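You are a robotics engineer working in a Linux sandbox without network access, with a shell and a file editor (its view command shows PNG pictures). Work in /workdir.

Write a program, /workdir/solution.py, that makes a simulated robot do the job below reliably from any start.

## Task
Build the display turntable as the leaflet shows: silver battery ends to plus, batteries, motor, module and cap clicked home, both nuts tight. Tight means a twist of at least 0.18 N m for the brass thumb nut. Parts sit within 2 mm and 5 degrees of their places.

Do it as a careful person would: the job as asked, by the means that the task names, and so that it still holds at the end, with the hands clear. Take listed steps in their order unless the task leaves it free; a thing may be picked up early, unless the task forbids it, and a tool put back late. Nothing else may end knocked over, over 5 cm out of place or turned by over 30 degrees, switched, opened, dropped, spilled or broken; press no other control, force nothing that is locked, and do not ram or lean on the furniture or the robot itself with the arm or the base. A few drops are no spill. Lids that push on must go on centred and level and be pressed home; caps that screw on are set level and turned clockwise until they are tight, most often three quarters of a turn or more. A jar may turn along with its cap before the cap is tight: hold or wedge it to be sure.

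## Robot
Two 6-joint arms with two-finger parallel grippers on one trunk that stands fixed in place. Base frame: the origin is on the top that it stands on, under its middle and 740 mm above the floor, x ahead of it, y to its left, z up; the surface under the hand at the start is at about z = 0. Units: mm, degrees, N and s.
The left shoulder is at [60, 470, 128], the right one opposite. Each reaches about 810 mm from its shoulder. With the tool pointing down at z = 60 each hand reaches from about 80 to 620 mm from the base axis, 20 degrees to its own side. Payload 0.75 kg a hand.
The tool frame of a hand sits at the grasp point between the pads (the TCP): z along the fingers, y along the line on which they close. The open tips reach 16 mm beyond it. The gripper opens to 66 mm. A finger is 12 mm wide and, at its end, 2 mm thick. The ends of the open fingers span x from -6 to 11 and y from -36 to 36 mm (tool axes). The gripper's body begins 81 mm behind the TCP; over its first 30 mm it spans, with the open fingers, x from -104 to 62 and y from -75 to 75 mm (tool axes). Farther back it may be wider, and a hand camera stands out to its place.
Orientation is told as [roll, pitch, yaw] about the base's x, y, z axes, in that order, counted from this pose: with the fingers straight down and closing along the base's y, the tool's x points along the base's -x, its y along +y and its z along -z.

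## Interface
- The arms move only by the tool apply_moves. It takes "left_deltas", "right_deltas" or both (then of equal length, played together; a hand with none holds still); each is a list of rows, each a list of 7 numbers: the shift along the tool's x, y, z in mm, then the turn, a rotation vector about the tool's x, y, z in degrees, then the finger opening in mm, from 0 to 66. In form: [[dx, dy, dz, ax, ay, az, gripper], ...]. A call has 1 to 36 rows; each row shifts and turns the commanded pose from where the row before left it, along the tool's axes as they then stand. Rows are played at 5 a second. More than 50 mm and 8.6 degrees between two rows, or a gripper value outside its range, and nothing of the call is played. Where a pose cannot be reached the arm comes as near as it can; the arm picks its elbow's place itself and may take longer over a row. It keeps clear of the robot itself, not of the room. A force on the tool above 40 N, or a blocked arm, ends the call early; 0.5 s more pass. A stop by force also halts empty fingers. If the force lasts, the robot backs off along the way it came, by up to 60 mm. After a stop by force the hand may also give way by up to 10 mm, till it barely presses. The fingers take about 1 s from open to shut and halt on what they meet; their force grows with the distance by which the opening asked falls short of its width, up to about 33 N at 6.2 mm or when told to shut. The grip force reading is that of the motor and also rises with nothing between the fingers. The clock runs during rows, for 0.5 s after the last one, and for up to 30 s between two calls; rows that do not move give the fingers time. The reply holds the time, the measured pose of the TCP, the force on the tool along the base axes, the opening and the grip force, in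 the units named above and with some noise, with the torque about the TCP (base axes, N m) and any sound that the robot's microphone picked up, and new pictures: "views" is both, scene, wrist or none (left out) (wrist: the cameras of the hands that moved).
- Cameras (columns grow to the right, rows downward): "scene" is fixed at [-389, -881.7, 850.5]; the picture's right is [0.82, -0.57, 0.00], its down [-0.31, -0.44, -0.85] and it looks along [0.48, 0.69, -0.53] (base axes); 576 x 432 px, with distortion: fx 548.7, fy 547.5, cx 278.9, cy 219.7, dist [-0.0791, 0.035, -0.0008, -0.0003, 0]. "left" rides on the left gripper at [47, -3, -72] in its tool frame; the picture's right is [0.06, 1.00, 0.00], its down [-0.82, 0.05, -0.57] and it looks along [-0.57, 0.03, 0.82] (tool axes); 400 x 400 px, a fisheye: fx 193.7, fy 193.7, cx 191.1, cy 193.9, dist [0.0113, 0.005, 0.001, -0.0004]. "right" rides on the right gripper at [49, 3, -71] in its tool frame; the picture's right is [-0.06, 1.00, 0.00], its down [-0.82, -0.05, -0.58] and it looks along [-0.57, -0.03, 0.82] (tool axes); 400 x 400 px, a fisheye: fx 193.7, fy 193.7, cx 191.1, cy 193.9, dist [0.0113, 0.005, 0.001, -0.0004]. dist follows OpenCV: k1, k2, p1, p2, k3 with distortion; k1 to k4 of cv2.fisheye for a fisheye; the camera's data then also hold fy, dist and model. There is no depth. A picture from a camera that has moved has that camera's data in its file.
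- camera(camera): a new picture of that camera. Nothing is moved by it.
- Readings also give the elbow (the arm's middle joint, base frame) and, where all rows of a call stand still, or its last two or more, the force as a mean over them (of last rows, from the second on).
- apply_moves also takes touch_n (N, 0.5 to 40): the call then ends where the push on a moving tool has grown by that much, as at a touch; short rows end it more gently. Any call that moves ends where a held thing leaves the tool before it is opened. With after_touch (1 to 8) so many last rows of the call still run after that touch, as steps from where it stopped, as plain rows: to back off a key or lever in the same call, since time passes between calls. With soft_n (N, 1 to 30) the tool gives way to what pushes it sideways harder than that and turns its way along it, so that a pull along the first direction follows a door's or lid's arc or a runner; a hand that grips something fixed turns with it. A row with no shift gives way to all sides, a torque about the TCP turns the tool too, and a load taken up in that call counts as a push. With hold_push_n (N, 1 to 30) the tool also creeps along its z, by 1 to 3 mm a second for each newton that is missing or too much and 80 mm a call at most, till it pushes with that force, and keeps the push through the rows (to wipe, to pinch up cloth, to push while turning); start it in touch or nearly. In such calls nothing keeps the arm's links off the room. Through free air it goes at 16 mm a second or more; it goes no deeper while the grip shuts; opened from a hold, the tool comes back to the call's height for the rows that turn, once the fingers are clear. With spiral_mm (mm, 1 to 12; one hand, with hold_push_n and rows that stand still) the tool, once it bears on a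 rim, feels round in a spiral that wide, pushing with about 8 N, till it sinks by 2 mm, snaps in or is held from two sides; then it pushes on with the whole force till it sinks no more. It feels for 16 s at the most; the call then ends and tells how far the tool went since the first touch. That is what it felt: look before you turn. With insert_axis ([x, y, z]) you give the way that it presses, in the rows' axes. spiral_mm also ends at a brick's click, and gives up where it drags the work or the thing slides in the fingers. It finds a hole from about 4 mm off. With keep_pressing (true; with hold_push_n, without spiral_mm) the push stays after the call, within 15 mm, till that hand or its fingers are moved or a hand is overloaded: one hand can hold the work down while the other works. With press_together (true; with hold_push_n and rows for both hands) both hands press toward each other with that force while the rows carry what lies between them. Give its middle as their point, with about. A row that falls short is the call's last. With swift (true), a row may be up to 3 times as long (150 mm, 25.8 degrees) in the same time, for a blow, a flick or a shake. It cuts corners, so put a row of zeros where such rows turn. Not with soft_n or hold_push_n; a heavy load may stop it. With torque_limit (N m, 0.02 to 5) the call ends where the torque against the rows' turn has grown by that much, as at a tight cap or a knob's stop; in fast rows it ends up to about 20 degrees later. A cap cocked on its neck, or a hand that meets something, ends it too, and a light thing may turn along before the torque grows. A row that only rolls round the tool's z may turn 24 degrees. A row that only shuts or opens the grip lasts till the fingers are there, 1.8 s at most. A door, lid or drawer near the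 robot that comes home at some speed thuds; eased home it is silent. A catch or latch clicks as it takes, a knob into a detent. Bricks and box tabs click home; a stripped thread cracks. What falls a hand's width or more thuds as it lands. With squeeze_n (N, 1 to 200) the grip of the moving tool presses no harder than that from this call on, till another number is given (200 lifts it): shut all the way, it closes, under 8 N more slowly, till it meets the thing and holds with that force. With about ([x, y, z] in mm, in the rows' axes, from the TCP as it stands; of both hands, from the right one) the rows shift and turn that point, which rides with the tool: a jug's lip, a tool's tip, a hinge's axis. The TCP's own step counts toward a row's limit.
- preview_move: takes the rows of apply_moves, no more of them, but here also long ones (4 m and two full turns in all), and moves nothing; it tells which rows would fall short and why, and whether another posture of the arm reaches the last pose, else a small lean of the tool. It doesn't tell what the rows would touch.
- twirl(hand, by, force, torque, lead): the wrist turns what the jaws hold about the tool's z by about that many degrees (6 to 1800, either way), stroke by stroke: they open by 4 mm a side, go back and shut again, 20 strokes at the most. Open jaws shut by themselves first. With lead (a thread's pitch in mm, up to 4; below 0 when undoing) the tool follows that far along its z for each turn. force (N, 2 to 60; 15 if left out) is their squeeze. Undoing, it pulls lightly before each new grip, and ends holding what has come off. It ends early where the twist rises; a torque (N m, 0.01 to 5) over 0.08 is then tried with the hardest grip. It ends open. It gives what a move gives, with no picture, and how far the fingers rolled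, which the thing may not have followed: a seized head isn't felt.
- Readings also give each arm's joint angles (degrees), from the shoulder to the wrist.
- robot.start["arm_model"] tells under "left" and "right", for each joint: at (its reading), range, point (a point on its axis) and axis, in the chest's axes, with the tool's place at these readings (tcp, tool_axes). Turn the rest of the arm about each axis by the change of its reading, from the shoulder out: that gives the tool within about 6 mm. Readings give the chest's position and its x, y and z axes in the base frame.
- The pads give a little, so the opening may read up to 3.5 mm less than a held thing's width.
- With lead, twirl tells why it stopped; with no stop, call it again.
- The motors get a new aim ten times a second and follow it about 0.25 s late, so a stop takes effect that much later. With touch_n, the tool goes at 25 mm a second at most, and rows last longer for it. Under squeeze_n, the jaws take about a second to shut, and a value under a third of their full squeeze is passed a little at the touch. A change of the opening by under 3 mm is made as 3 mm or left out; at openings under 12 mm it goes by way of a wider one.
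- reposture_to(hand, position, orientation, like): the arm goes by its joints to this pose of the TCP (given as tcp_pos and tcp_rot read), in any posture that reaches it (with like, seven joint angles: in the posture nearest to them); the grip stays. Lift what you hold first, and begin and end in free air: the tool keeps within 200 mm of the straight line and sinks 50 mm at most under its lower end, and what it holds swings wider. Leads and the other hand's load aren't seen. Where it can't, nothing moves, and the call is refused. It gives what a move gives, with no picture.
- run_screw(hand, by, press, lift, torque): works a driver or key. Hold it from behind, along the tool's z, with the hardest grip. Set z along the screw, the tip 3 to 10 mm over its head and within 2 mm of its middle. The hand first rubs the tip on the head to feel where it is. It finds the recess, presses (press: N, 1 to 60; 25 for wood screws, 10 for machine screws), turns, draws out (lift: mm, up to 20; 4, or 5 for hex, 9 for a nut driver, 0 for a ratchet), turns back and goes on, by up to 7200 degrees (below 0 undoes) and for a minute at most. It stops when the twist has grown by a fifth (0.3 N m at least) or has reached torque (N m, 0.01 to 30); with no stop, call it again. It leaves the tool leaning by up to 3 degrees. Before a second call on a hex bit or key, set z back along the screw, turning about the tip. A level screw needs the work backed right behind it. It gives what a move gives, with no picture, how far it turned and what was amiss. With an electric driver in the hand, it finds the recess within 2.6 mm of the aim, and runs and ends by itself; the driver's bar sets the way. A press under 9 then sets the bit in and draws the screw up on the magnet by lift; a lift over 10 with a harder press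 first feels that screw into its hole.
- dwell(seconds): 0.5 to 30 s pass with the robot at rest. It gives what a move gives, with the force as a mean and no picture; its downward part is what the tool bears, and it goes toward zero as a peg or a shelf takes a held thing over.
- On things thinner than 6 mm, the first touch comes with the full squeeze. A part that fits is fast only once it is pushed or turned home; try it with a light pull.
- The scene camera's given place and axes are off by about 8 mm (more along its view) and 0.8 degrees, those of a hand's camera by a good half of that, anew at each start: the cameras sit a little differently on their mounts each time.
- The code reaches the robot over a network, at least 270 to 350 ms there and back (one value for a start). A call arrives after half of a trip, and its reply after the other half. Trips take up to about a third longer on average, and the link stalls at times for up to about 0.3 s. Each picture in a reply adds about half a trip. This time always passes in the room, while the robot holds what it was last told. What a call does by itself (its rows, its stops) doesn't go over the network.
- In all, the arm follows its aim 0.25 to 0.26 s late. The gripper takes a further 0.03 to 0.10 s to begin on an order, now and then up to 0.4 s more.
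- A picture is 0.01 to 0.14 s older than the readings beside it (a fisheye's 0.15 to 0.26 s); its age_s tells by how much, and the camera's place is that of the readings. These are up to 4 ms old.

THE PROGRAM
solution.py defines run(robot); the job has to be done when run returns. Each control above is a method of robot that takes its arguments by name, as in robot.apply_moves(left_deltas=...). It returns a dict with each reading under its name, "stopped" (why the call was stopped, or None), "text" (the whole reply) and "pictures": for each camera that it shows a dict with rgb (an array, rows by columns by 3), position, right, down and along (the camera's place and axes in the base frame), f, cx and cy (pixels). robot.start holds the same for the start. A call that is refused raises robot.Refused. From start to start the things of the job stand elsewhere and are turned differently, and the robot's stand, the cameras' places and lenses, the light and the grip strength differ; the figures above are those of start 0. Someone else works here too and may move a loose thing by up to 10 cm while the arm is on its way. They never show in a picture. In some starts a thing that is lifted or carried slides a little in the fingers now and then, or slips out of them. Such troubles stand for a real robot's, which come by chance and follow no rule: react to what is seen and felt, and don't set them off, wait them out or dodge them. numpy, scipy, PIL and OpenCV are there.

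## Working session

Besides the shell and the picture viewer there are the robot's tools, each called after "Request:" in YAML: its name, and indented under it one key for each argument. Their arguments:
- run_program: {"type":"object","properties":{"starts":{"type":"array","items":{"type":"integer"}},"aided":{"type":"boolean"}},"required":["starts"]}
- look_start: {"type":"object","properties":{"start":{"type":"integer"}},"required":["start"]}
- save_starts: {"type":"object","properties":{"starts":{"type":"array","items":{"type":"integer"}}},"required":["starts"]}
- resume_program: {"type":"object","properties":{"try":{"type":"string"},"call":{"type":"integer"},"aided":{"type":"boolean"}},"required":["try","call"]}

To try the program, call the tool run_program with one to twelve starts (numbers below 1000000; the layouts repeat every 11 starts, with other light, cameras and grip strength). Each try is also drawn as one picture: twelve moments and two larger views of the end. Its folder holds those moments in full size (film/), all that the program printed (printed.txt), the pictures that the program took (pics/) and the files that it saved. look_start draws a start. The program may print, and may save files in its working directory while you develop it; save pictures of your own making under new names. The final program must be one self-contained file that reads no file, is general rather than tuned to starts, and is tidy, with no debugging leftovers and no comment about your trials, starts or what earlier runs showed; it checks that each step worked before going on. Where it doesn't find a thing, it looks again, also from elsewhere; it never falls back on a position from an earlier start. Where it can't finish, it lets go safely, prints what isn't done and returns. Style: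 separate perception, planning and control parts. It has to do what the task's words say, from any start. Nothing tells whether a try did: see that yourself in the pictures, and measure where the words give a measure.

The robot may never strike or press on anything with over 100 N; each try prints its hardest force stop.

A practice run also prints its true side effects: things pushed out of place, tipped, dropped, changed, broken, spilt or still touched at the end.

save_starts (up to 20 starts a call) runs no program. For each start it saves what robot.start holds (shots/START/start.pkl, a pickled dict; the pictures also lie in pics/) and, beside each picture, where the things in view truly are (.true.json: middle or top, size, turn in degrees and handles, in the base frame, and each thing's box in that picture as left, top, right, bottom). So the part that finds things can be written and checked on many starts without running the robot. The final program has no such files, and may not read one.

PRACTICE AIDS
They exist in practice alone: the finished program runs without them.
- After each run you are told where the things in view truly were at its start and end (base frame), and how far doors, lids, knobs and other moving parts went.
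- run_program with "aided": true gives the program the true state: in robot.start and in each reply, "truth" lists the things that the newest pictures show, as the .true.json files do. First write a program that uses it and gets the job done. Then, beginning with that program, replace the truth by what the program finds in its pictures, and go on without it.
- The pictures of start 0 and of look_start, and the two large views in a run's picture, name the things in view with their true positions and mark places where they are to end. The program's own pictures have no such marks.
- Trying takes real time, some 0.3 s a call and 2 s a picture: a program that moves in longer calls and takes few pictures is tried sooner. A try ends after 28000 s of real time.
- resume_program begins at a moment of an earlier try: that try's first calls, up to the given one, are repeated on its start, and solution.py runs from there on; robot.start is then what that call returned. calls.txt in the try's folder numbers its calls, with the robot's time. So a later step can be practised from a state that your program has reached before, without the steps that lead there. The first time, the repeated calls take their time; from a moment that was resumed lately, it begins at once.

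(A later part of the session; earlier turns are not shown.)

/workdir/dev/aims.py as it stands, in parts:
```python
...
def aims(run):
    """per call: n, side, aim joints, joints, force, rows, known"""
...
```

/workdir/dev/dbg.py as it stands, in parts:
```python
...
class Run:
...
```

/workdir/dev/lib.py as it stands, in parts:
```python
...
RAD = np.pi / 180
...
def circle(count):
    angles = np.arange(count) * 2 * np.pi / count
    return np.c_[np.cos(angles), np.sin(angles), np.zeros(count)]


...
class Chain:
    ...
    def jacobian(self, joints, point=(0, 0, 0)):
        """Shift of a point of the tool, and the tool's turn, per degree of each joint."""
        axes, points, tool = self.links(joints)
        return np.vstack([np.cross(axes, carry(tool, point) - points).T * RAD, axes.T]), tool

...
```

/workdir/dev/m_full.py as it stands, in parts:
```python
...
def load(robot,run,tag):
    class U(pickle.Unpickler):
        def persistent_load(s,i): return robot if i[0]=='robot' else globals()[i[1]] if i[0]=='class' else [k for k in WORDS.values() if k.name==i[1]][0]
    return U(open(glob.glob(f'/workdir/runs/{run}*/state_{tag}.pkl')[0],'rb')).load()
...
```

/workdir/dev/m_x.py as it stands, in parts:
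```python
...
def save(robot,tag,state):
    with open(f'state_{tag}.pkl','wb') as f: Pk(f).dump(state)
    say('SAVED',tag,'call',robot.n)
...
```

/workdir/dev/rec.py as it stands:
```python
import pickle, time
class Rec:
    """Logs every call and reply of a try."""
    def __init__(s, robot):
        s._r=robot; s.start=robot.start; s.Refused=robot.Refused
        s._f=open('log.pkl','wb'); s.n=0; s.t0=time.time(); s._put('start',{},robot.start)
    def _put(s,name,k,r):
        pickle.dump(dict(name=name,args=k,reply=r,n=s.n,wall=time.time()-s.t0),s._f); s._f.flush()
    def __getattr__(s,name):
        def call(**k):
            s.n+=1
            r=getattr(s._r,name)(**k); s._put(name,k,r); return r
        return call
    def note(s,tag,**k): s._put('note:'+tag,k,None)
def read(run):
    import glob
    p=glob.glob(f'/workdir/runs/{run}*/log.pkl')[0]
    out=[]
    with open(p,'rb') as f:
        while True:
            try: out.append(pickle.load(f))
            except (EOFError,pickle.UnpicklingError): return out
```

```bash
cd /workdir
cat dev/m_full.py dev/aims.py dev/t43.py dev/s.sh; cat dev/dbg.py; ls runs | tail -15
```

```text
from rec import Rec
import pickle, json, glob, time, traceback
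WORDS={'battery':BATTERY,'module':MODULE,'motor':MOTOR,'white':WHITE,'yellow':YELLOW,'blue':BLUE,'red d':RED,'top plate':PLATE,'nut':NUT,'ball':BALL,'platter':PLATTER,'cap':CAP}
class Pk(pickle.Pickler):
    def persistent_id(s,o):
        if isinstance(o,Kind): return ('kind',o.name)
        if isinstance(o,Rec): return ('robot',)
        if isinstance(o,type) and o.__name__ in globals() and globals()[o.__name__] is o and o is not Rec and o.__module__==Kind.__module__: return ('class',o.__name__)
    def reducer_override(s,o):
        if type(o).__module__==Kind.__module__ and not isinstance(o,type) and hasattr(o,'__dict__'):
            d={k:v for k,v in o.__dict__.items() if k not in('_slopes','clear')}|({'_slopes':{}} if isinstance(o,Picture) else {})
            return object.__new__,(type(o),),d
        return NotImplemented
def load(robot,run,tag):
    class U(pickle.Unpickler):
        def persistent_load(s,i): return robot if i[0]=='robot' else globals()[i[1]] if i[0]=='class' else [k for k in WORDS.values() if k.name==i[1]][0]
    return U(open(glob.glob(f'/workdir/runs/{run}*/state_{tag}.pkl')[0],'rb')).load()
_install=Builder.install; _run=run; T0=time.time()
WP=[None]
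def install(self,kind,seat):
    WP[0]=self
    robot=self.crew.arms[0].robot; i=len(LEAFLET)-len(self.steps)
    with open(f'state_{i}.pkl','wb') as f: Pk(f).dump(self)
    log('STEP',i,kind.name,'call',robot.n,'sim',max(a.reply['time_s'] for a in self.crew.arms),'wall',time.time()-T0,'cpu',time.process_time())
    _install(self,kind,seat)
Builder.install=install
CAP_S=3800; CAP_T=9; TR=[0]; _eh=Builder.empty_hands
def eh(self): TR[0]+=1; _eh(self)
Builder.empty_hands=eh
_take=Arm.take; KNOWN=('stops so far','time_s','left_','right_','chest','left joints','right joints','pictures','truth')
def take(self,reply):
    _take(self,reply)
    if reply['time_s']>CAP_S or TR[0]>CAP_T: raise RuntimeError('DEV CAP')
    x=[l for l in reply['text'].splitlines() if not l.startswith(KNOWN)]
    if x and x!=['heard: snap']: log('  !!',self.robot.n,x,self.hand[:3,3],self.width)
Arm.take=take
_check=Handler.check_load
def check_load(arm,picture):
    _check(arm,picture); k=arm.load; TT=arm.reply.get('truth') or []
    T=[t for t in TT if any(w in t['name'] and v is k for w,v in WORDS.items()) and abs(t['centre'][2]-arm.hand[2,3])<28 and length(np.subtract(t['centre'],arm.hand[:3,3]))<50]
    C=[t for t in TT if 'chassis' in t['name']]; e=''
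    if T and C:
        w=WP[0].workplace; est=carry(inverse(w.chassis)@arm.hand@arm.held,(0,0,k.height/2)); tr=turn(Z*(-90-C[0]['yaw']))@(np.array(T[0]['centre'])-(*C[0]['centre'][:2],0))
        xa=unit((inverse(w.chassis)@arm.hand)[:3,0]*(X+Y)); d=est-tr
        if length(tr[:2])<110: e=f'ERR {arm.side} {k.name}| {d[0]:.2f} {d[1]:.2f} {d[2]:.2f} {d@xa:.2f} {d@np.cross(xa,Z):.2f}'
    log('    pic',arm.robot.n,'held',arm.held[:3,3],'tilt',tilt_of(arm.hand@arm.held),'w',arm.width,[(t['centre'],t['tilt']) for t in T],e)
Handler.check_load=staticmethod(check_load)
RESUME=None
def run(robot):
    robot=Rec(robot)
    try:
        if RESUME:
            b=load(robot,*RESUME)
            while b.steps: b.install(*b.steps[0]); b.steps.pop(0)
            b.withdraw()
        else: _run(robot)
    except Exception: log(traceback.format_exc()); print(traceback.format_exc()[-150:])
    import resource; log('END',robot.n,time.time()-T0,'cpu',time.process_time(),'MB',resource.getrusage(0).ru_maxrss//1000)
from dbg import *
import sys,os
def aims(run):
    """per call: n, side, aim joints, joints, force, rows, known"""
    d=glob.glob(f'/workdir/runs/{run}*')[0]; cache=d+'/aims.pkl'
    if os.path.exists(cache): return pickle.load(open(cache,'rb'))
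    out=[]; cmd={}; arms=None
    with open(d+'/log.pkl','rb') as f:
        while True:
            try: e=pickle.load(f)
            except Exception: break
            r=e['reply']
            if e['n']==0: arms={s:Arm(Fake(r),s) for s in('left','right')}; continue
            A=e['args']
            if e['name']=='reposture_to':
                s=A['hand']; cmd[s]=pose(Rotation.from_euler('xyz',A['orientation'],degrees=True).as_matrix()@POINTING_DOWN,A['position']); rows=[]
            elif e['name']=='apply_moves':
                s='left' if 'left_deltas' in A else 'right'; rows=A[s+'_deltas']
                if cmd.get(s) is not None:
                    for row in rows: cmd[s]=cmd[s]@nudge(np.array(row[:6]))
            else: continue
            a=arms[s]; a._read(r)
            if r['stopped'] or 'short' in r['text']: cmd[s]=None
            q=a.chain.inverse(cmd[s],a.joints) if cmd.get(s) is not None else None
            out.append(dict(n=e['n'],side=s,aim=q,q=a.joints.copy(),F=a.force,T=a.torque,rows=len(rows),t=r['time_s'],tcp=np.array(r[s+'_tcp_pos']),w=a.width))
    pickle.dump(out,open(cache,'wb')); return out
if __name__=='__main__':
    L=aims(sys.argv[1]); last={}
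    for e in L:
        p=last.get(e['side']); last[e['side']]=e
        if int(sys.argv[2])<=e['n']<=int(sys.argv[3]) and e['aim'] is not None and p['aim'] is not None:
            f=lambda v:' '.join(f'{x:5.2f}' for x in v)
            print(e['n'],e['rows'],'dA',f((e['aim']-p['aim'])[:5]),'| dq',f((e['q']-p['q'])[:5]),'| lead',f((e['aim']-e['q'])[:5]),'| z %.1f Fz %.1f'%(e['tcp'][2],e['F'][2]))
    print(e['q'])
from dbg import *
import sys
R=Run(sys.argv[1],int(sys.argv[2]),int(sys.argv[3])); side=sys.argv[4]; a=R.arms[side]
for n,e in R.log.items():
    r=e['reply']; h=R.hand(n,side); T=r.get('truth') or []
    rows=e['args'].get(side+'_deltas')
    print(n,r['time_s'],len(rows) if rows else e['name'],np.sum(rows,0)[:6].round(1) if rows else '',rows and rows[-1][6],carry(h,(0,0,20)).round(1),'j5 %.1f'%a.joints[5],'w',a.width,'F',a.force,'T',a.torque,[(t['centre'],t['yaw']) for t in T if ('nut' in t['name'] and t['centre'][2]>60) or 'chassis' in t['name']])
#!/bin/bash
# summary of a run's out.txt: s.sh 032_start17 [from step]
f=$(ls -d /workdir/runs/$1*)/out.txt
awk -v s="${2:-0}" '/^STEP/{on=($2>=s)} on' $f | grep "STEP\|PLAN\|TROUBLE\|LOST\|SEATED\|SLID\|seated\|!!\|pushed\|down\|blocked\|stroke\|twist\|square\|tight\|no view\|END\|Error" | sed 's/np.float64//g' | cut -c1-${3:-130}
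"""helpers for full runs: R=Run('029_start14'); R.pic(n) -> Picture of call n; R.w(step)"""
from tools import *
import glob,pickle,lib
KINDS={k.name:k for k,_ in LEAFLET}
class U(pickle.Unpickler):
    def persistent_load(s,i): return None if i[0]=='robot' else getattr(lib,i[1]) if i[0]=='class' else KINDS[i[1]]
class Run:
    def __init__(s,run,lo=0,hi=10**9):
        s.dir=glob.glob(f'/workdir/runs/{run}*')[0]; s.log={}
        with open(s.dir+'/log.pkl','rb') as f:
            while True:
                try: e=pickle.load(f)
                except (EOFError,pickle.UnpicklingError): break
                if lo<=e['n']<=hi and e['reply']: s.log[e['n']]=e
                if e['n']>hi: break
        s.b=s.state(min(int(p.split('_')[-1][:-4]) for p in glob.glob(s.dir+'/state_*.pkl')))
        s.arms={a.side:a for a in s.b.crew.arms}
    def state(s,i): return U(open(f'{s.dir}/state_{i}.pkl','rb')).load()
    def w(s,i): return s.state(i).crew.workplace
    def pic(s,n):
        r=s.log[n]['reply']; side=[k for k in r['pictures'] if k in s.arms][0]; a=s.arms[side]; a._read(r); p=a.picture(); p.side=side; p.n=n; p.truth=r.get('truth'); return p
    def pics(s,lo=0,hi=10**9): return [s.pic(n) for n,e in s.log.items() if lo<=n<=hi and n and e['reply'].get('pictures')]
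    def hand(s,n,side): a=s.arms[side]; a._read(s.log[n]['reply']); return a.hand
027_start17
028_start17
029_start14
029_start17
030_start11
030_start12
030_start13
030_start17
031_start11
032_start11
032_start12
032_start13
032_start14
032_start15
032_start17
```

```bash
cd /workdir; cat src/35_finding.py; sed -n 1,140p src/30_perception.py
```

```text
# Large parts first, since they explain what would pass for small ones; look-alikes together.
SEARCH_ORDER = [(PLATTER,), (RED,), (BLUE,), (PLATE,), (WHITE,), (BATTERY,), (MODULE,),
                (YELLOW, NUT, MOTOR), (CAP, BALL)]
CLOSE_RANGE = 115.0


@dataclass
class Blob:
    """A patch of paint in a picture."""
    picture: Picture
    point: np.ndarray
    strength: float

    def at_height(self, height):
        eye = self.picture.eye
        return eye + (self.point - eye) * (height - eye[2]) / (self.point[2] - eye[2])

    def shows_any(self, things):
        """Whether the line of sight to the blob meets one of these things."""
        line = self.at_height(np.arange(-4.0, self.picture.eye[2], 2)[:, None])
        return any(shape.distance(carry(inverse(frame), line)).min() < 3 for shape, frame in things)


def find_blobs(picture, kind, height=16.0):
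    """Patches of the paint and the size that a kind of part has."""
    above = picture.eye[2] - height
    scale = max(above / 170, kind.patch / 9)
    points, pixels = picture.plan(picture.eye, [2.6 * above] * 2, height, scale)
    paint = picture.paint(kind.paint, pixels) * picture.shows(pixels)
    radius = kind.patch / scale
    inner = cv2.GaussianBlur(np.float32(paint), (0, 0), 0.5 * radius)
    around = [cv2.warpAffine(inner, np.c_[np.eye(2), 1.8 * radius * way[:2]], inner.shape[::-1])
              for way in circle(8)]
    strength = inner - np.max([a + b for a, b in zip(around[:4], around[4:])], 0) / 2
    peaks = (inner == cv2.dilate(inner, np.ones((2 * int(radius) + 1,) * 2))) & (strength > 0.25)
    return [Blob(picture, point, float(value)) for point, value in zip(points[peaks], strength[peaks])]


def likeness(kind, frame, picture, paints=None):
    """How well the picture shows a kind's paints where they would be: up to 1."""
    value = 1.0
    for paint in paints or kind.spots:
        pixels = picture.project(carry(frame, kind.spots[paint]))[None]
        shown = picture.shows(pixels)
        share = picture.paint(paint, pixels)[shown].mean() if shown.any() else 0.25
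        value *= 0.4 + 0.6 * min(share / 0.65, 1)
    return value


def doubt(kind, across, along, tilt, yaw):
    """The spread for a fit of a kind of part; turns that do not show get none."""
    return (across, across, along, 0.01 if kind in (BATTERY, BALL) else tilt,
            0.01 if kind is BALL else tilt, 0.01 if kind.symmetry == 24 else yaw)


def rest_poses(workplace, kind, blob, tumbled):
    """Poses in which a part may lie if that blob is its patch, each with how unsure it is.

    A part stands upright, leans on the mat's edge or, if it has tumbled, lies on its side.
    """
    patch = kind.patch_middle
    yaws = [0] if kind.is_round else range(0, 360, 24)

    def resting(rotation, floor):
        lowest = (kind.shape.skin @ rotation[2]).min() if rotation[2, 2] < 1 else 0
        return pose(rotation, blob.at_height(floor - lowest + rotation[2] @ patch) - rotation @ patch)

    local = carry(inverse(workplace.mat), blob.point)[:2]
    beyond = abs(local) - BOARD_SIZE / 2
    floors = [floor for floor, sign in ((BOARD_TOP, 1), (0.0, -1)) if sign * beyond.max() < 14]
    if tumbled:
        return [(resting(turn(Z * yaw) @ turn(Y * 90), floor), (4, 4, 4, 10, 1, 0.01))
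                for floor in floors for yaw in range(0, 360, 30)]
    poses = [(resting(turn(Z * yaw), floor), doubt(kind, 4, 1.5, 0.3, 12))
             for floor in floors for yaw in yaws]
    for axis in (0, 1):
        if -10 < beyond[axis] < kind.radius + 10 and beyond[1 - axis] < kind.radius and kind is not BALL:
            hinge = np.cross(Z, workplace.mat[:3, axis] * np.sign(local[axis]))
            steepest = min(np.arcsin(min(BOARD_TOP / (0.85 * kind.radius), 1)) / RAD, 52)
            for tilt in np.arange(steepest, 0.4 * steepest, -13):
                poses += [(resting(turn(hinge * tilt) @ turn(Z * yaw), 0.0), doubt(kind, 4, 2, 7, 12))
                          for yaw in yaws]
    return poses


def recognise(workplace, kind, blob, pictures, tumbled=False):
    """The part of that kind whose pose best explains a blob."""
    poses = rest_poses(workplace, kind, blob, tumbled)
    looks = [likeness(kind, guess, blob.picture) for guess, _ in poses]
    pixel = length(blob.point - blob.picture.eye) / blob.picture.focal[0]
    reaches = np.clip(np.array([4, 3, 2, 1.4, 1, 0.8]) * np.clip(kind.patch / 12 / pixel, 0.4, 1.6), 0.8, 7)
    parts = []
    for (guess, spread), look in zip(poses, looks):
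        if look > max(looks) - 0.25 or kind.is_round:
            fit = fit_shape(kind.shape, guess, pictures, spread, reaches)
            score = fit.score * max(likeness(kind, fit.pose, picture) for picture in pictures)
            score *= ramp(blob.strength, -0.1, 0.55) * (1 if tilt_of(guess) < 1 else 0.93)
            parts.append(Part(kind, fit.pose, score))
    return max(parts, key=lambda part: part.score)


def sight(workplace, kind, pictures, known, spot):
    """Parts of one kind that pictures seem to show, apart from the known things."""
    blobs = [blob for picture in pictures for blob in find_blobs(picture, kind)
             if workplace.could_lie_at(blob.point)
             and (spot is None or length((blob.point - spot)[:2]) < CLOSE_RANGE)]
    blobs.sort(key=lambda blob: -blob.strength / length(blob.point - blob.picture.eye))
    tried, parts = [], []
    for blob in blobs:
        again = sum(length(blob.point - point) < kind.patch + 6 for point in tried)
        if again < 2 and len(tried) < (20 if kind is BALL else 10) and not blob.shows_any(known):
            tried.append(blob.point)
            views = [blob.picture] if spot is None else pictures
            parts.append(recognise(workplace, kind, blob, views))
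            if parts[-1].score < 0.6 and kind is CAP:
                parts.append(recognise(workplace, kind, blob, views, tumbled=True))
    return [part for part in parts if part.score > kind.least_score]


def take_stock(workplace, pictures, kinds, spot=None):
    """The loose parts of these kinds that pictures show.

    Pictures that one arm took of one spot are used together; else each is judged by itself.
    """
    found, unjudged = [], list(SEARCH_ORDER)
    for group in SEARCH_ORDER:
        unjudged.remove(group)
        if set(group) & set(kinds):
            later = [kind for other in unjudged if set(other) & set(kinds) for kind in other]
            others = [part for part in workplace.loose if part.kind not in (*group, *later)]
            known = workplace.assembly() + workplace.furniture() + [
                (part.kind.shape, part.pose) for part in others + found]
            parts = [part for kind in group if workplace.needed(kind)
                     for part in sight(workplace, kind, pictures, known, spot)]
            for part in sorted(parts, key=lambda part: -part.score):
                if not any(part.overlaps(other) for other in found if other.kind in group):
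                    found.append(part)
    return found


def track(part, picture):
    """A part's pose in a newer picture, or None if it is no longer there."""
    fit = fit_shape(part.kind.shape, part.pose, [picture], doubt(part.kind, 2.5, 0.4, 0.6, 5))
    score = fit.score * likeness(part.kind, fit.pose, picture, [part.kind.paint])
    log("  track", gap(part.pose, fit.pose), fit.score, score, fit.points)
    return fit.pose if score > 0.3 and length(gap(part.pose, fit.pose)[:3]) < 4 else None


def squared_up(kind, held):
    """A part's pose in the hand once the closing jaws have brought it into line."""
    closing = held[1, :3]
    across = unit(closing * (Y if kind.grip_turns == 2 else X + Y))
    rotation = held[:3, :3] @ turn_between(across, closing)
    middle = carry(inverse(held), Fingers.PAD) * Z
    return pose(rotation, carry(held, middle) * (X + Z) - rotation @ middle)


def find_in_hand(kind, grasp, picture):
    """How a part sits between the jaws, and whether it has slid or swung from that grasp."""
    guess, pads = picture.hand @ grasp, picture.hand @ shift(*Fingers.PAD)
    firm = fit_shape(kind.shape, guess, [picture], (0.6, 0.3, 0.5, 0.5, 1, 1), (2, 1.4, 1, 0.8), pivot=pads)
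    starts = [picture.hand @ shift(x, 0, z) @ grasp for x, z in ((0, 0), (4, 0), (-4, 0), (0, 5))]
    slid = max((fit_shape(kind.shape, guess, [picture], (4, 0.4, 4, 1, 10, 3), (4, 3, 2, 1.4, 1, 0.8),
                          start=start, pivot=pads) for start in starts), key=lambda fit: fit.score)
    log("  inhand", *(f"{gap(pads, f.pose @ inverse(guess) @ pads)} {f.score:.2f}" for f in (firm, slid)), firm.points)
    has_slid = slid.score > max(firm.score + 0.08, 0.4)
    return inverse(picture.hand) @ (slid if has_slid else firm).pose, has_slid


def refit_chassis(workplace, pictures, hiders=()):
    """The chassis's pose in newer pictures, or None if they do not show it about where it was."""
    fit = fit_shape(CHASSIS, workplace.chassis, pictures, (2, 2, 0.3, 0.1, 0.1, 1),
                    hiders=[*workplace.assembly()[1:], *hiders])
    log("  chassis", gap(workplace.chassis, fit.pose), fit.score, fit.points)
    level = shift(*fit.pose[:3, 3]) @ spin(heading(fit.pose[:3, 0]))
    return level if fit.score > 0.4 and fit.points > 100 else None


def find_in_seat(workplace, kind, seat, pictures):
    """The fit of a part that should be in its seat."""
    place = workplace.chassis @ seat
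    fit = fit_shape(kind.shape, place, pictures, doubt(kind, 2, 2, 3, 4), hiders=workplace.assembly())
    log("  seated", gap(place, fit.pose), fit.score, max(likeness(kind, fit.pose, p) for p in pictures), fit.points)
    return fit


def find_square(red_gear, pictures):
    """How the square on the red gear's shaft is turned in the gear's frame."""
    fits = [fit_shape(SQUARE_SHAFT, red_gear @ spin(yaw), pictures, (1, 1, 1, 0.3, 0.3, 10), (2, 1.4, 1, 0.8))
            for yaw in range(0, 90, 15)]
    log("  square", [(round(f.score, 2), round(heading(f.pose[:3, 0]) % 90, 1)) for f in fits])
    return max(fits, key=lambda fit: fit.score).pose
# =====================================================================================
# Perception
# =====================================================================================

# Hues as log(red / green) + i log(blue / green), counted from the mat's; with the least
# share of its full hue at which a paint is taken for itself.
GREY, WOOD = 0.09 - 0.09j, 0.29 - 0.42j
HUES = {"green": (-0.43 - 0.44j, 0.25), "teal": (-0.7 - 0.04j, 0.22), "blue": (-0.29 + 0.44j, 0.3),
        "red": (1.0 - 0.18j, 0.3), "yellow": (0.3 - 1.1j, 0.55)}


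def camera_pose(shot):
    axes = np.array([shot["right"], shot["down"], shot["along"]], float).T
    return pose(Rotation.from_matrix(axes).as_matrix(), shot["position"])


class Picture:
    """A picture of a hand's fisheye camera, with where the hand was."""

    def __init__(self, shot, joints, opening, calibration):
        self.rgb = np.asarray(shot["rgb"])
        self.focal = np.array([shot["f"], shot.get("fy", shot["f"])])
        self.middle = np.array([shot["cx"], shot["cy"]])
        self.bend = np.r_[np.asarray(shot["dist"], float)[3::-1], 1.0]
        self.joints, self.fingers, self._slopes = joints, Fingers(opening), {}
        self.calibration = calibration
        self.locate(calibration)

    def locate(self, calibration):
        self.hand = calibration.hand(self.joints)
        self.camera = self.hand @ calibration.mount
        self.eye = self.camera[:3, 3]

    def pixels(self, points):
        """Pixels of points that are given in the camera's frame."""
        radius = np.hypot(points[..., 0], points[..., 1])
        angle = np.arctan2(radius, points[..., 2])
        scale = angle * np.polyval(self.bend, angle ** 2) / np.maximum(radius, 1e-9)
        return self.middle + self.focal * points[..., :2] * scale[..., None]

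    def project(self, points):
        return self.pixels(carry(inverse(self.camera), points))

    def rays(self, pixels):
        flat = (np.asarray(pixels, float) - self.middle) / self.focal
        bent = angle = np.linalg.norm(flat, axis=-1, keepdims=True)
        for _ in range(5):
            angle = bent / np.polyval(self.bend, angle ** 2)
        rays = np.concatenate([unit(flat) * np.sin(angle), np.cos(angle)], -1)
        return rays @ self.camera[:3, :3].T

    def at_height(self, pixels, height):
        rays = self.rays(pixels)
        return self.eye + rays * (height - self.eye[2]) / np.minimum(rays[..., 2:], -1e-3)

    def in_frame(self, pixels):
        size = np.array(self.rgb.shape[1::-1])
        inside = ((pixels > 3) & (pixels < size - 4)).all(-1) & (pixels[..., 1] < 0.85 * size[1])
        return inside & (np.linalg.norm(pixels - self.middle, axis=-1) < 200)

    @cached_property
    def clear(self):
        """One where the picture shows the scene, and not the fingers or the lens's rim."""
        grid = np.stack(np.meshgrid(np.arange(1, 400, 4), np.arange(1, 400, 4)), -1) + 0.5
        far = self.eye + 500 * self.rays(grid.reshape(-1, 2))
        back = inverse(self.hand)
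        hidden = self.fingers.hides(carry(back, self.eye), carry(back, far), 4.0)
        clear = self.in_frame(grid) & ~hidden.reshape(grid.shape[:2])
        return cv2.resize(np.uint8(clear), self.rgb.shape[1::-1], interpolation=cv2.INTER_NEAREST)

    def plan(self, centre, size, height, scale):
        """A grid on a level plane, with rows along x, and its pixels."""
        axes = [centre[k] + (np.arange(int(size[k] / scale)) + 0.5) * scale - size[k] / 2
                for k in range(2)]
        points = np.stack([*np.meshgrid(*axes, indexing="ij"),
                           np.full((len(axes[0]), len(axes[1])), float(height))], -1)
        return points, np.float32(self.project(points))

    def paint(self, name, pixels):
        """How much these pixels, given in rows, look like a paint: from 0 to 1."""
        rgb = cv2.remap(self.rgb, np.float32(pixels), None, cv2.INTER_LINEAR).astype(np.float32)
        tone = np.log(rgb + 4) - np.float32(self.calibration.mat_tone)
        hue = (tone[..., 0] - tone[..., 1]) + 1j * (tone[..., 2] - tone[..., 1])
        if name in HUES:
            full, least = HUES[name]
            share = (hue - GREY) / (full - GREY) * (1 + 0.5 * ramp(np.median(rgb, -1), 215, 245))
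            return ramp(share.real, least, least + 0.15) * ramp(abs(np.angle(share)), 0.52, 0.32)
        share = hue / WOOD
        grey = ramp(share.real, 0.07, 0.18) * ramp(share.real, 0.8, 0.5) * ramp(abs(share.imag), 0.3, 0.18)
        if name == "black":
            return grey * ramp(tone.mean(-1), 0.0, -0.3) * ramp(share.imag, -0.03, 0.05)
        return np.maximum(grey * ramp(tone.mean(-1), -1.0, -0.65), ramp(rgb.min(-1), 215, 240))

    def shows(self, pixels):
        return cv2.remap(self.clear, np.float32(pixels), None, cv2.INTER_NEAREST) > 0

    def slopes(self, blur):
        """Gradients of the linear light, and the gain that turns them into grey levels."""
        if blur not in self._slopes:
            light = cv2.GaussianBlur((self.rgb.astype(np.float32) / 255) ** 2.2, (0, 0), blur)
            level = cv2.GaussianBlur(light, (0, 0), 1.0).mean(2) + 0.005
            self._slopes[blur] = (cv2.Scharr(light, -1, 1, 0) / 32, cv2.Scharr(light, -1, 0, 1) / 32,
                                  255 / 2.2 * level ** (1 / 2.2 - 1) * np.hypot(1, blur - 0.5))
        return self._slopes[blur]

    def edges_near(self, pixels, normals, reach, blur):
        """For each pixel, how far along its normal an edge lies, and how sure that is."""
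        steps = np.arange(-int(5 * max(reach, 1)), int(5 * max(reach, 1)) + 1) * 0.5
        line = np.float32(pixels[:, None] + steps[:, None] * normals[:, None])
        dx, dy, gain = (cv2.remap(layer, line, None, cv2.INTER_CUBIC) for layer in self.slopes(blur))
        nx, ny = np.float32(normals[:, None, :1]), np.float32(normals[:, None, 1:])
        across = np.linalg.norm(dx * nx + dy * ny, axis=2)
        along = np.linalg.norm(dy * nx - dx * ny, axis=2)
        before, here, after = across[:, :-2], across[:, 1:-1], across[:, 2:]
        peak = (here > before) & (here >= after)
        place = steps[1:-1] + peak * 0.25 * (before - after) / np.minimum(
            before - 2 * here + after, -1e-9)
        strength = np.maximum(((across - 1.5 * along) * gain)[:, 1:-1] - 2, 0)
        weight = peak * strength / (strength + 6) * np.exp(-0.5 * (place / reach) ** 2)
        total = weight.sum(1)
        return (weight * place).sum(1) / (total + 1e-9), total / (total + 0.2)


@dataclass
class Fit:
    """A shape's pose as found in pictures."""
    pose: np.ndarray
    score: float
    information: np.ndarray
    points: int


def visible_contour(shape, frame, picture, hiders):
    """The edge points of a shape at that pose which the picture can show."""
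    contour = shape.contour(carry(inverse(frame), picture.eye))
    points = carry(frame, contour[0])
    seen = picture.in_frame(picture.project(points))
    if not isinstance(shape, Fingers):
        for hider, place in [(picture.fingers, picture.hand), *hiders]:
            back = inverse(place)
```

```bash
cd /workdir/dev; cat plot.py | head -40; cat > t50.py <<'EOF'
from aims import *
run=sys.argv[1]
L=aims(run); R=Run(run,0,0)
for side in('left','right'):
    a=R.arms[side]
    E=[e for e in L if e['side']==side]
    rows=[]
    since=0
    for p,e in zip(E,E[1:]):
        since=0 if e['rows']==0 else since+1
        if e['aim'] is None or p['aim'] is None: continue
        J,_=a.chain.jacobian(e['q'])
        tau=(J[:3].T@e['F'])/1000/RAD+J[3:].T@e['T']
        rows.append(np.r_[e['n'],since,e['aim']-e['q'],e['q']-p['q'],tau,e['q']])
    A=np.array(rows); np.save(f'/tmp/A_{run}_{side}.npy',A)
    print(side,len(A),'repostures',[e['n'] for e in E if e['rows']==0])
    for k in range(6):
        lead,dq,tau=A[:,2+k],A[:,8+k],A[:,14+k]
        out=f' j{k}'
        for s in(1,-1):
            m=(s*dq>0.15)
            out+=f' | dir {s:+d} n {m.sum():4d} lead {np.percentile(lead[m],[10,50,90]).round(2)} tau {np.percentile(tau[m],[10,50,90]).round(2)}'
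        print(out)
EOF
for s in 13 14 17; do python3 t50.py 032_start$s; done
```

```text
import numpy as np,cv2
COL=[(255,0,0),(0,140,0),(0,0,255),(0,0,0),(200,0,200),(0,170,200)]
def panel(series,title,w=850,h=230,x=None):
    im=np.full((h,w,3),255,np.uint8);lo=min(np.nanmin(s) for s in series);hi=max(np.nanmax(s) for s in series)+1e-6
    for s,c in zip(series,COL):
        xx=np.linspace(45,w-5,len(s)) if x is None else 45+(x-x.min())/(np.ptp(x)+1e-9)*(w-50)
        p=np.c_[xx,h-8-(np.array(s)-lo)/(hi-lo)*(h-26)].astype(np.int32);cv2.polylines(im,[p],False,c,1,cv2.LINE_AA)
        for a in p: cv2.circle(im,tuple(a),1,c,-1)
    for t,y in((f'{hi:.2f}',22),(f'{lo:.2f}',h-6)): cv2.putText(im,t,(0,y),0,.4,(0,0,0))
    cv2.putText(im,title,(w//3,12),0,.45,(0,0,0));cv2.rectangle(im,(0,0),(w-1,h-1),(180,180,180));return im
def grid(ps,cols,path='/workdir/pics/a.png'):
    ps=list(ps)
    while len(ps)%cols: ps.append(ps[0]*0)
    cv2.imwrite(path,np.vstack([np.hstack(ps[i:i+cols]) for i in range(0,len(ps),cols)]))
left 180 repostures [1, 278]
 j0 | dir +1 n   26 lead [0.16 0.31 0.53] tau [-0.37 -0.14  0.21] | dir -1 n   31 lead [-0.51 -0.29 -0.08] tau [0.04 0.17 0.36]
 j1 | dir +1 n   54 lead [-0.63 -0.23  0.22] tau [-1.41 -0.66  0.55] | dir -1 n   39 lead [-2.2  -1.47  0.75] tau [-4.54 -0.2   1.44]
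 j2 | dir +1 n   72 lead [-0.68 -0.03  0.35] tau [-3.51 -1.52 -0.52] | dir -1 n   36 lead [-1.24 -0.83  0.19] tau [-1.21  0.86  2.89]
 j3 | dir +1 n   38 lead [-0.16  0.02  0.35] tau [-0.27  0.09  0.23] | dir -1 n   35 lead [-0.63 -0.02  0.24] tau [-0.24  0.02  0.53]
 j4 | dir +1 n   35 lead [-0.4  -0.06  0.24] tau [-0.74  0.58  2.26] | dir -1 n   88 lead [-0.52 -0.15  0.24] tau [-2.4  -0.23  0.48]
 j5 | dir +1 n   40 lead [-0.08  0.23  0.52] tau [-0.12 -0.08 -0.04] | dir -1 n   43 lead [-0.42 -0.19  0.06] tau [0.02 0.08 0.12]
right 1600 repostures [2]
 j0 | dir +1 n   66 lead [0.11 0.32 0.48] tau [-0.41 -0.17  0.09] | dir -1 n   70 lead [-0.22 -0.09  0.07] tau [-0.07  0.1   0.4 ]
 j1 | dir +1 n  366 lead [-0.87 -0.52 -0.08] tau [-1.37 -0.8   0.97] | dir -1 n  166 lead [-2.22 -1.73 -0.55] tau [-1.    1.85  2.04]
 j2 | dir +1 n  597 lead [-1.45 -0.81 -0.14] tau [-2.91 -1.    0.4 ] | dir -1 n  192 lead [-2.36 -1.61 -0.76] tau [0.54 1.   2.97]
 j3 | dir +1 n  216 lead [0.18 0.63 0.93] tau [-0.15 -0.02  0.11] | dir -1 n  207 lead [0.18 0.47 0.91] tau [-0.11  0.03  0.13]
 j4 | dir +1 n  201 lead [0.09 0.55 1.01] tau [-0.33 -0.12  2.05] | dir -1 n  781 lead [0.03 0.46 0.86] tau [-0.87 -0.12  0.69]
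 j5 | dir +1 n  163 lead [-0.63 -0.12  0.2 ] tau [-0.1  -0.06  0.  ] | dir -1 n  187 lead [-0.89 -0.42 -0.14] tau [0.02 0.07 0.09]
left 965 repostures [1, 1338]
 j0 | dir +1 n   58 lead [0.05 0.27 0.39] tau [-0.32 -0.16  0.05] | dir -1 n   59 lead [-0.56 -0.33 -0.17] tau [-0.01  0.18  0.35]
 j1 | dir +1 n  180 lead [-1.19 -0.46 -0.04] tau [-1.33 -0.67  2.56] | dir -1 n  124 lead [-2.64 -2.02 -0.76] tau [-0.94 -0.12  2.02]
 j2 | dir +1 n  454 lead [-0.59 -0.13  0.44] tau [-3.46 -2.15 -0.29] | dir -1 n  120 lead [-1.46 -0.87  0.24] tau [-0.71  1.93  4.17]
 j3 | dir +1 n  128 lead [-0.13  0.06  0.35] tau [-0.1   0.05  0.18] | dir -1 n  115 lead [-0.07  0.15  0.31] tau [-0.19 -0.03  0.12]
 j4 | dir +1 n  146 lead [-0.53 -0.06  0.32] tau [-0.95  0.29  3.13] | dir -1 n  536 lead [-0.49 -0.04  0.34] tau [-3.24 -1.57  0.18]
 j5 | dir +1 n  115 lead [-0.37 -0.03  0.37] tau [-0.12 -0.09 -0.03] | dir -1 n  119 lead [-0.96 -0.48 -0.17] tau [0.03 0.08 0.13]
right 624 repostures [2, 1475]
 j0 | dir +1 n   51 lead [0.07 0.26 0.46] tau [-0.33 -0.14  0.11] | dir -1 n   54 lead [-0.35 -0.12  0.03] tau [-0.01  0.13  0.42]
 j1 | dir +1 n  165 lead [-0.98 -0.45 -0.16] tau [-1.24 -0.55  0.82] | dir -1 n   80 lead [-2.38 -1.67 -0.78] tau [-0.37  0.1   1.86]
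 j2 | dir +1 n  251 lead [-0.89 -0.49  0.01] tau [-2.38 -0.86  0.28] | dir -1 n   99 lead [-1.66 -1.09 -0.37] tau [0.04 1.07 2.73]
 j3 | dir +1 n  106 lead [-0.31 -0.18 -0.02] tau [-0.12  0.01  0.15] | dir -1 n  103 lead [-0.27  0.01  0.18] tau [-0.17 -0.05  0.1 ]
 j4 | dir +1 n  105 lead [-0.3   0.34  0.79] tau [-0.39  0.07  1.99] | dir -1 n  316 lead [-0.28  0.26  0.65] tau [-1.58 -0.08  0.7 ]
 j5 | dir +1 n  118 lead [0.02 0.31 0.7 ] tau [-0.1  -0.06 -0.  ] | dir -1 n  106 lead [-0.32  0.06  0.39] tau [-0.    0.05  0.09]
left 941 repostures [1, 1101]
 j0 | dir +1 n   68 lead [0.06 0.24 0.47] tau [-0.43 -0.19  0.03] | dir -1 n   62 lead [-0.51 -0.24  0.02] tau [-0.1   0.14  0.34]
 j1 | dir +1 n  164 lead [-0.79 -0.37  0.03] tau [-1.21 -0.55  2.58] | dir -1 n  117 lead [-2.37 -1.78 -0.41] tau [-0.83 -0.16  1.93]
 j2 | dir +1 n  461 lead [-1.1  -0.41  0.05] tau [-3.36 -1.93 -0.39] | dir -1 n  119 lead [-1.77 -1.08 -0.3 ] tau [-0.87  2.19  4.19]
 j3 | dir +1 n  135 lead [-0.26 -0.11  0.21] tau [-0.1   0.03  0.16] | dir -1 n  117 lead [-0.32 -0.03  0.15] tau [-0.19 -0.05  0.12]
 j4 | dir +1 n  138 lead [-0.67 -0.13  0.33] tau [-0.56  0.61  3.16] | dir -1 n  512 lead [-0.56 -0.06  0.42] tau [-3.21 -1.19  0.17]
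 j5 | dir +1 n  137 lead [-0.16  0.22  0.59] tau [-0.09 -0.06 -0.  ] | dir -1 n  158 lead [-0.39 -0.1   0.31] tau [-0.02  0.05  0.1 ]
right 585 repostures [2, 1214]
 j0 | dir +1 n   44 lead [-0.    0.2   0.38] tau [-0.37 -0.15  0.03] | dir -1 n   50 lead [-0.43 -0.24  0.05] tau [-0.03  0.13  0.3 ]
 j1 | dir +1 n  149 lead [-0.59 -0.35 -0.06] tau [-1.45 -0.74  0.56] | dir -1 n   76 lead [-1.85 -1.52 -0.03] tau [-5.1   0.09  1.76]
 j2 | dir +1 n  217 lead [-0.31 -0.06  0.29] tau [-2.8  -1.   -0.08] | dir -1 n   90 lead [-1.23 -0.77 -0.17] tau [-0.63  1.1   2.52]
 j3 | dir +1 n   75 lead [-0.36 -0.16  0.06] tau [-0.12  0.01  0.2 ] | dir -1 n   75 lead [-0.33 -0.06  0.18] tau [-0.21 -0.02  0.07]
 j4 | dir +1 n   99 lead [-0.38 -0.1   0.23] tau [-0.36  0.15  1.69] | dir -1 n  276 lead [-0.42 -0.1   0.21] tau [-1.08 -0.11  0.47]
 j5 | dir +1 n  107 lead [-0.16  0.25  0.69] tau [-0.12 -0.06  0.02] | dir -1 n   98 lead [-0.44 -0.17  0.18] tau [0.01 0.07 0.1 ]
```

```bash
cd /workdir/dev; cat > t51.py <<'EOF'
import numpy as np,cv2,sys
def scat(x,ys,title,lo,hi,w=600,h=170):
    im=np.full((h,w,3),255,np.uint8)
    for v in np.arange(np.ceil(lo*2)/2,hi,0.5):
        y=int(h-(v-lo)/(hi-lo)*h); cv2.line(im,(0,y),(w,y),(150,150,150) if v==0 else (230,230,230)); cv2.putText(im,f'{v:.1f}',(0,y),0,.33,(0,0,0))
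    for (m,y),c in zip(ys,[(0,0,255),(255,0,0),(0,160,0)]):
        for a,b in zip(x[m],y[m]): cv2.circle(im,(int(30+(a-x.min())/np.ptp(x)*(w-35)),int(h-(b-lo)/(hi-lo)*h)),1,c,-1)
    cv2.putText(im,title,(w//3,12),0,.45,(0,0,0)); cv2.rectangle(im,(0,0),(w-1,h-1),(0,0,0)); return im
if __name__=='__main__':
  cols=[]
  for name in sys.argv[1:]:
    A=np.load(f'/tmp/A_{name}.npy'); x=np.arange(len(A))*1.0
    cols.append(np.vstack([scat(x,[(A[:,8+k]>0.1,A[:,2+k]),(A[:,8+k]<-0.1,A[:,2+k])],f'{name} j{k}',*((-3.2,0.8) if k in(1,2) else(-1.5,1.5))) for k in range(6)]))
  cv2.imwrite('/workdir/pics/a.png',np.hstack(cols))
EOF
python3 t51.py 032_start13_right 032_start14_left
```

```text
(no output)
```

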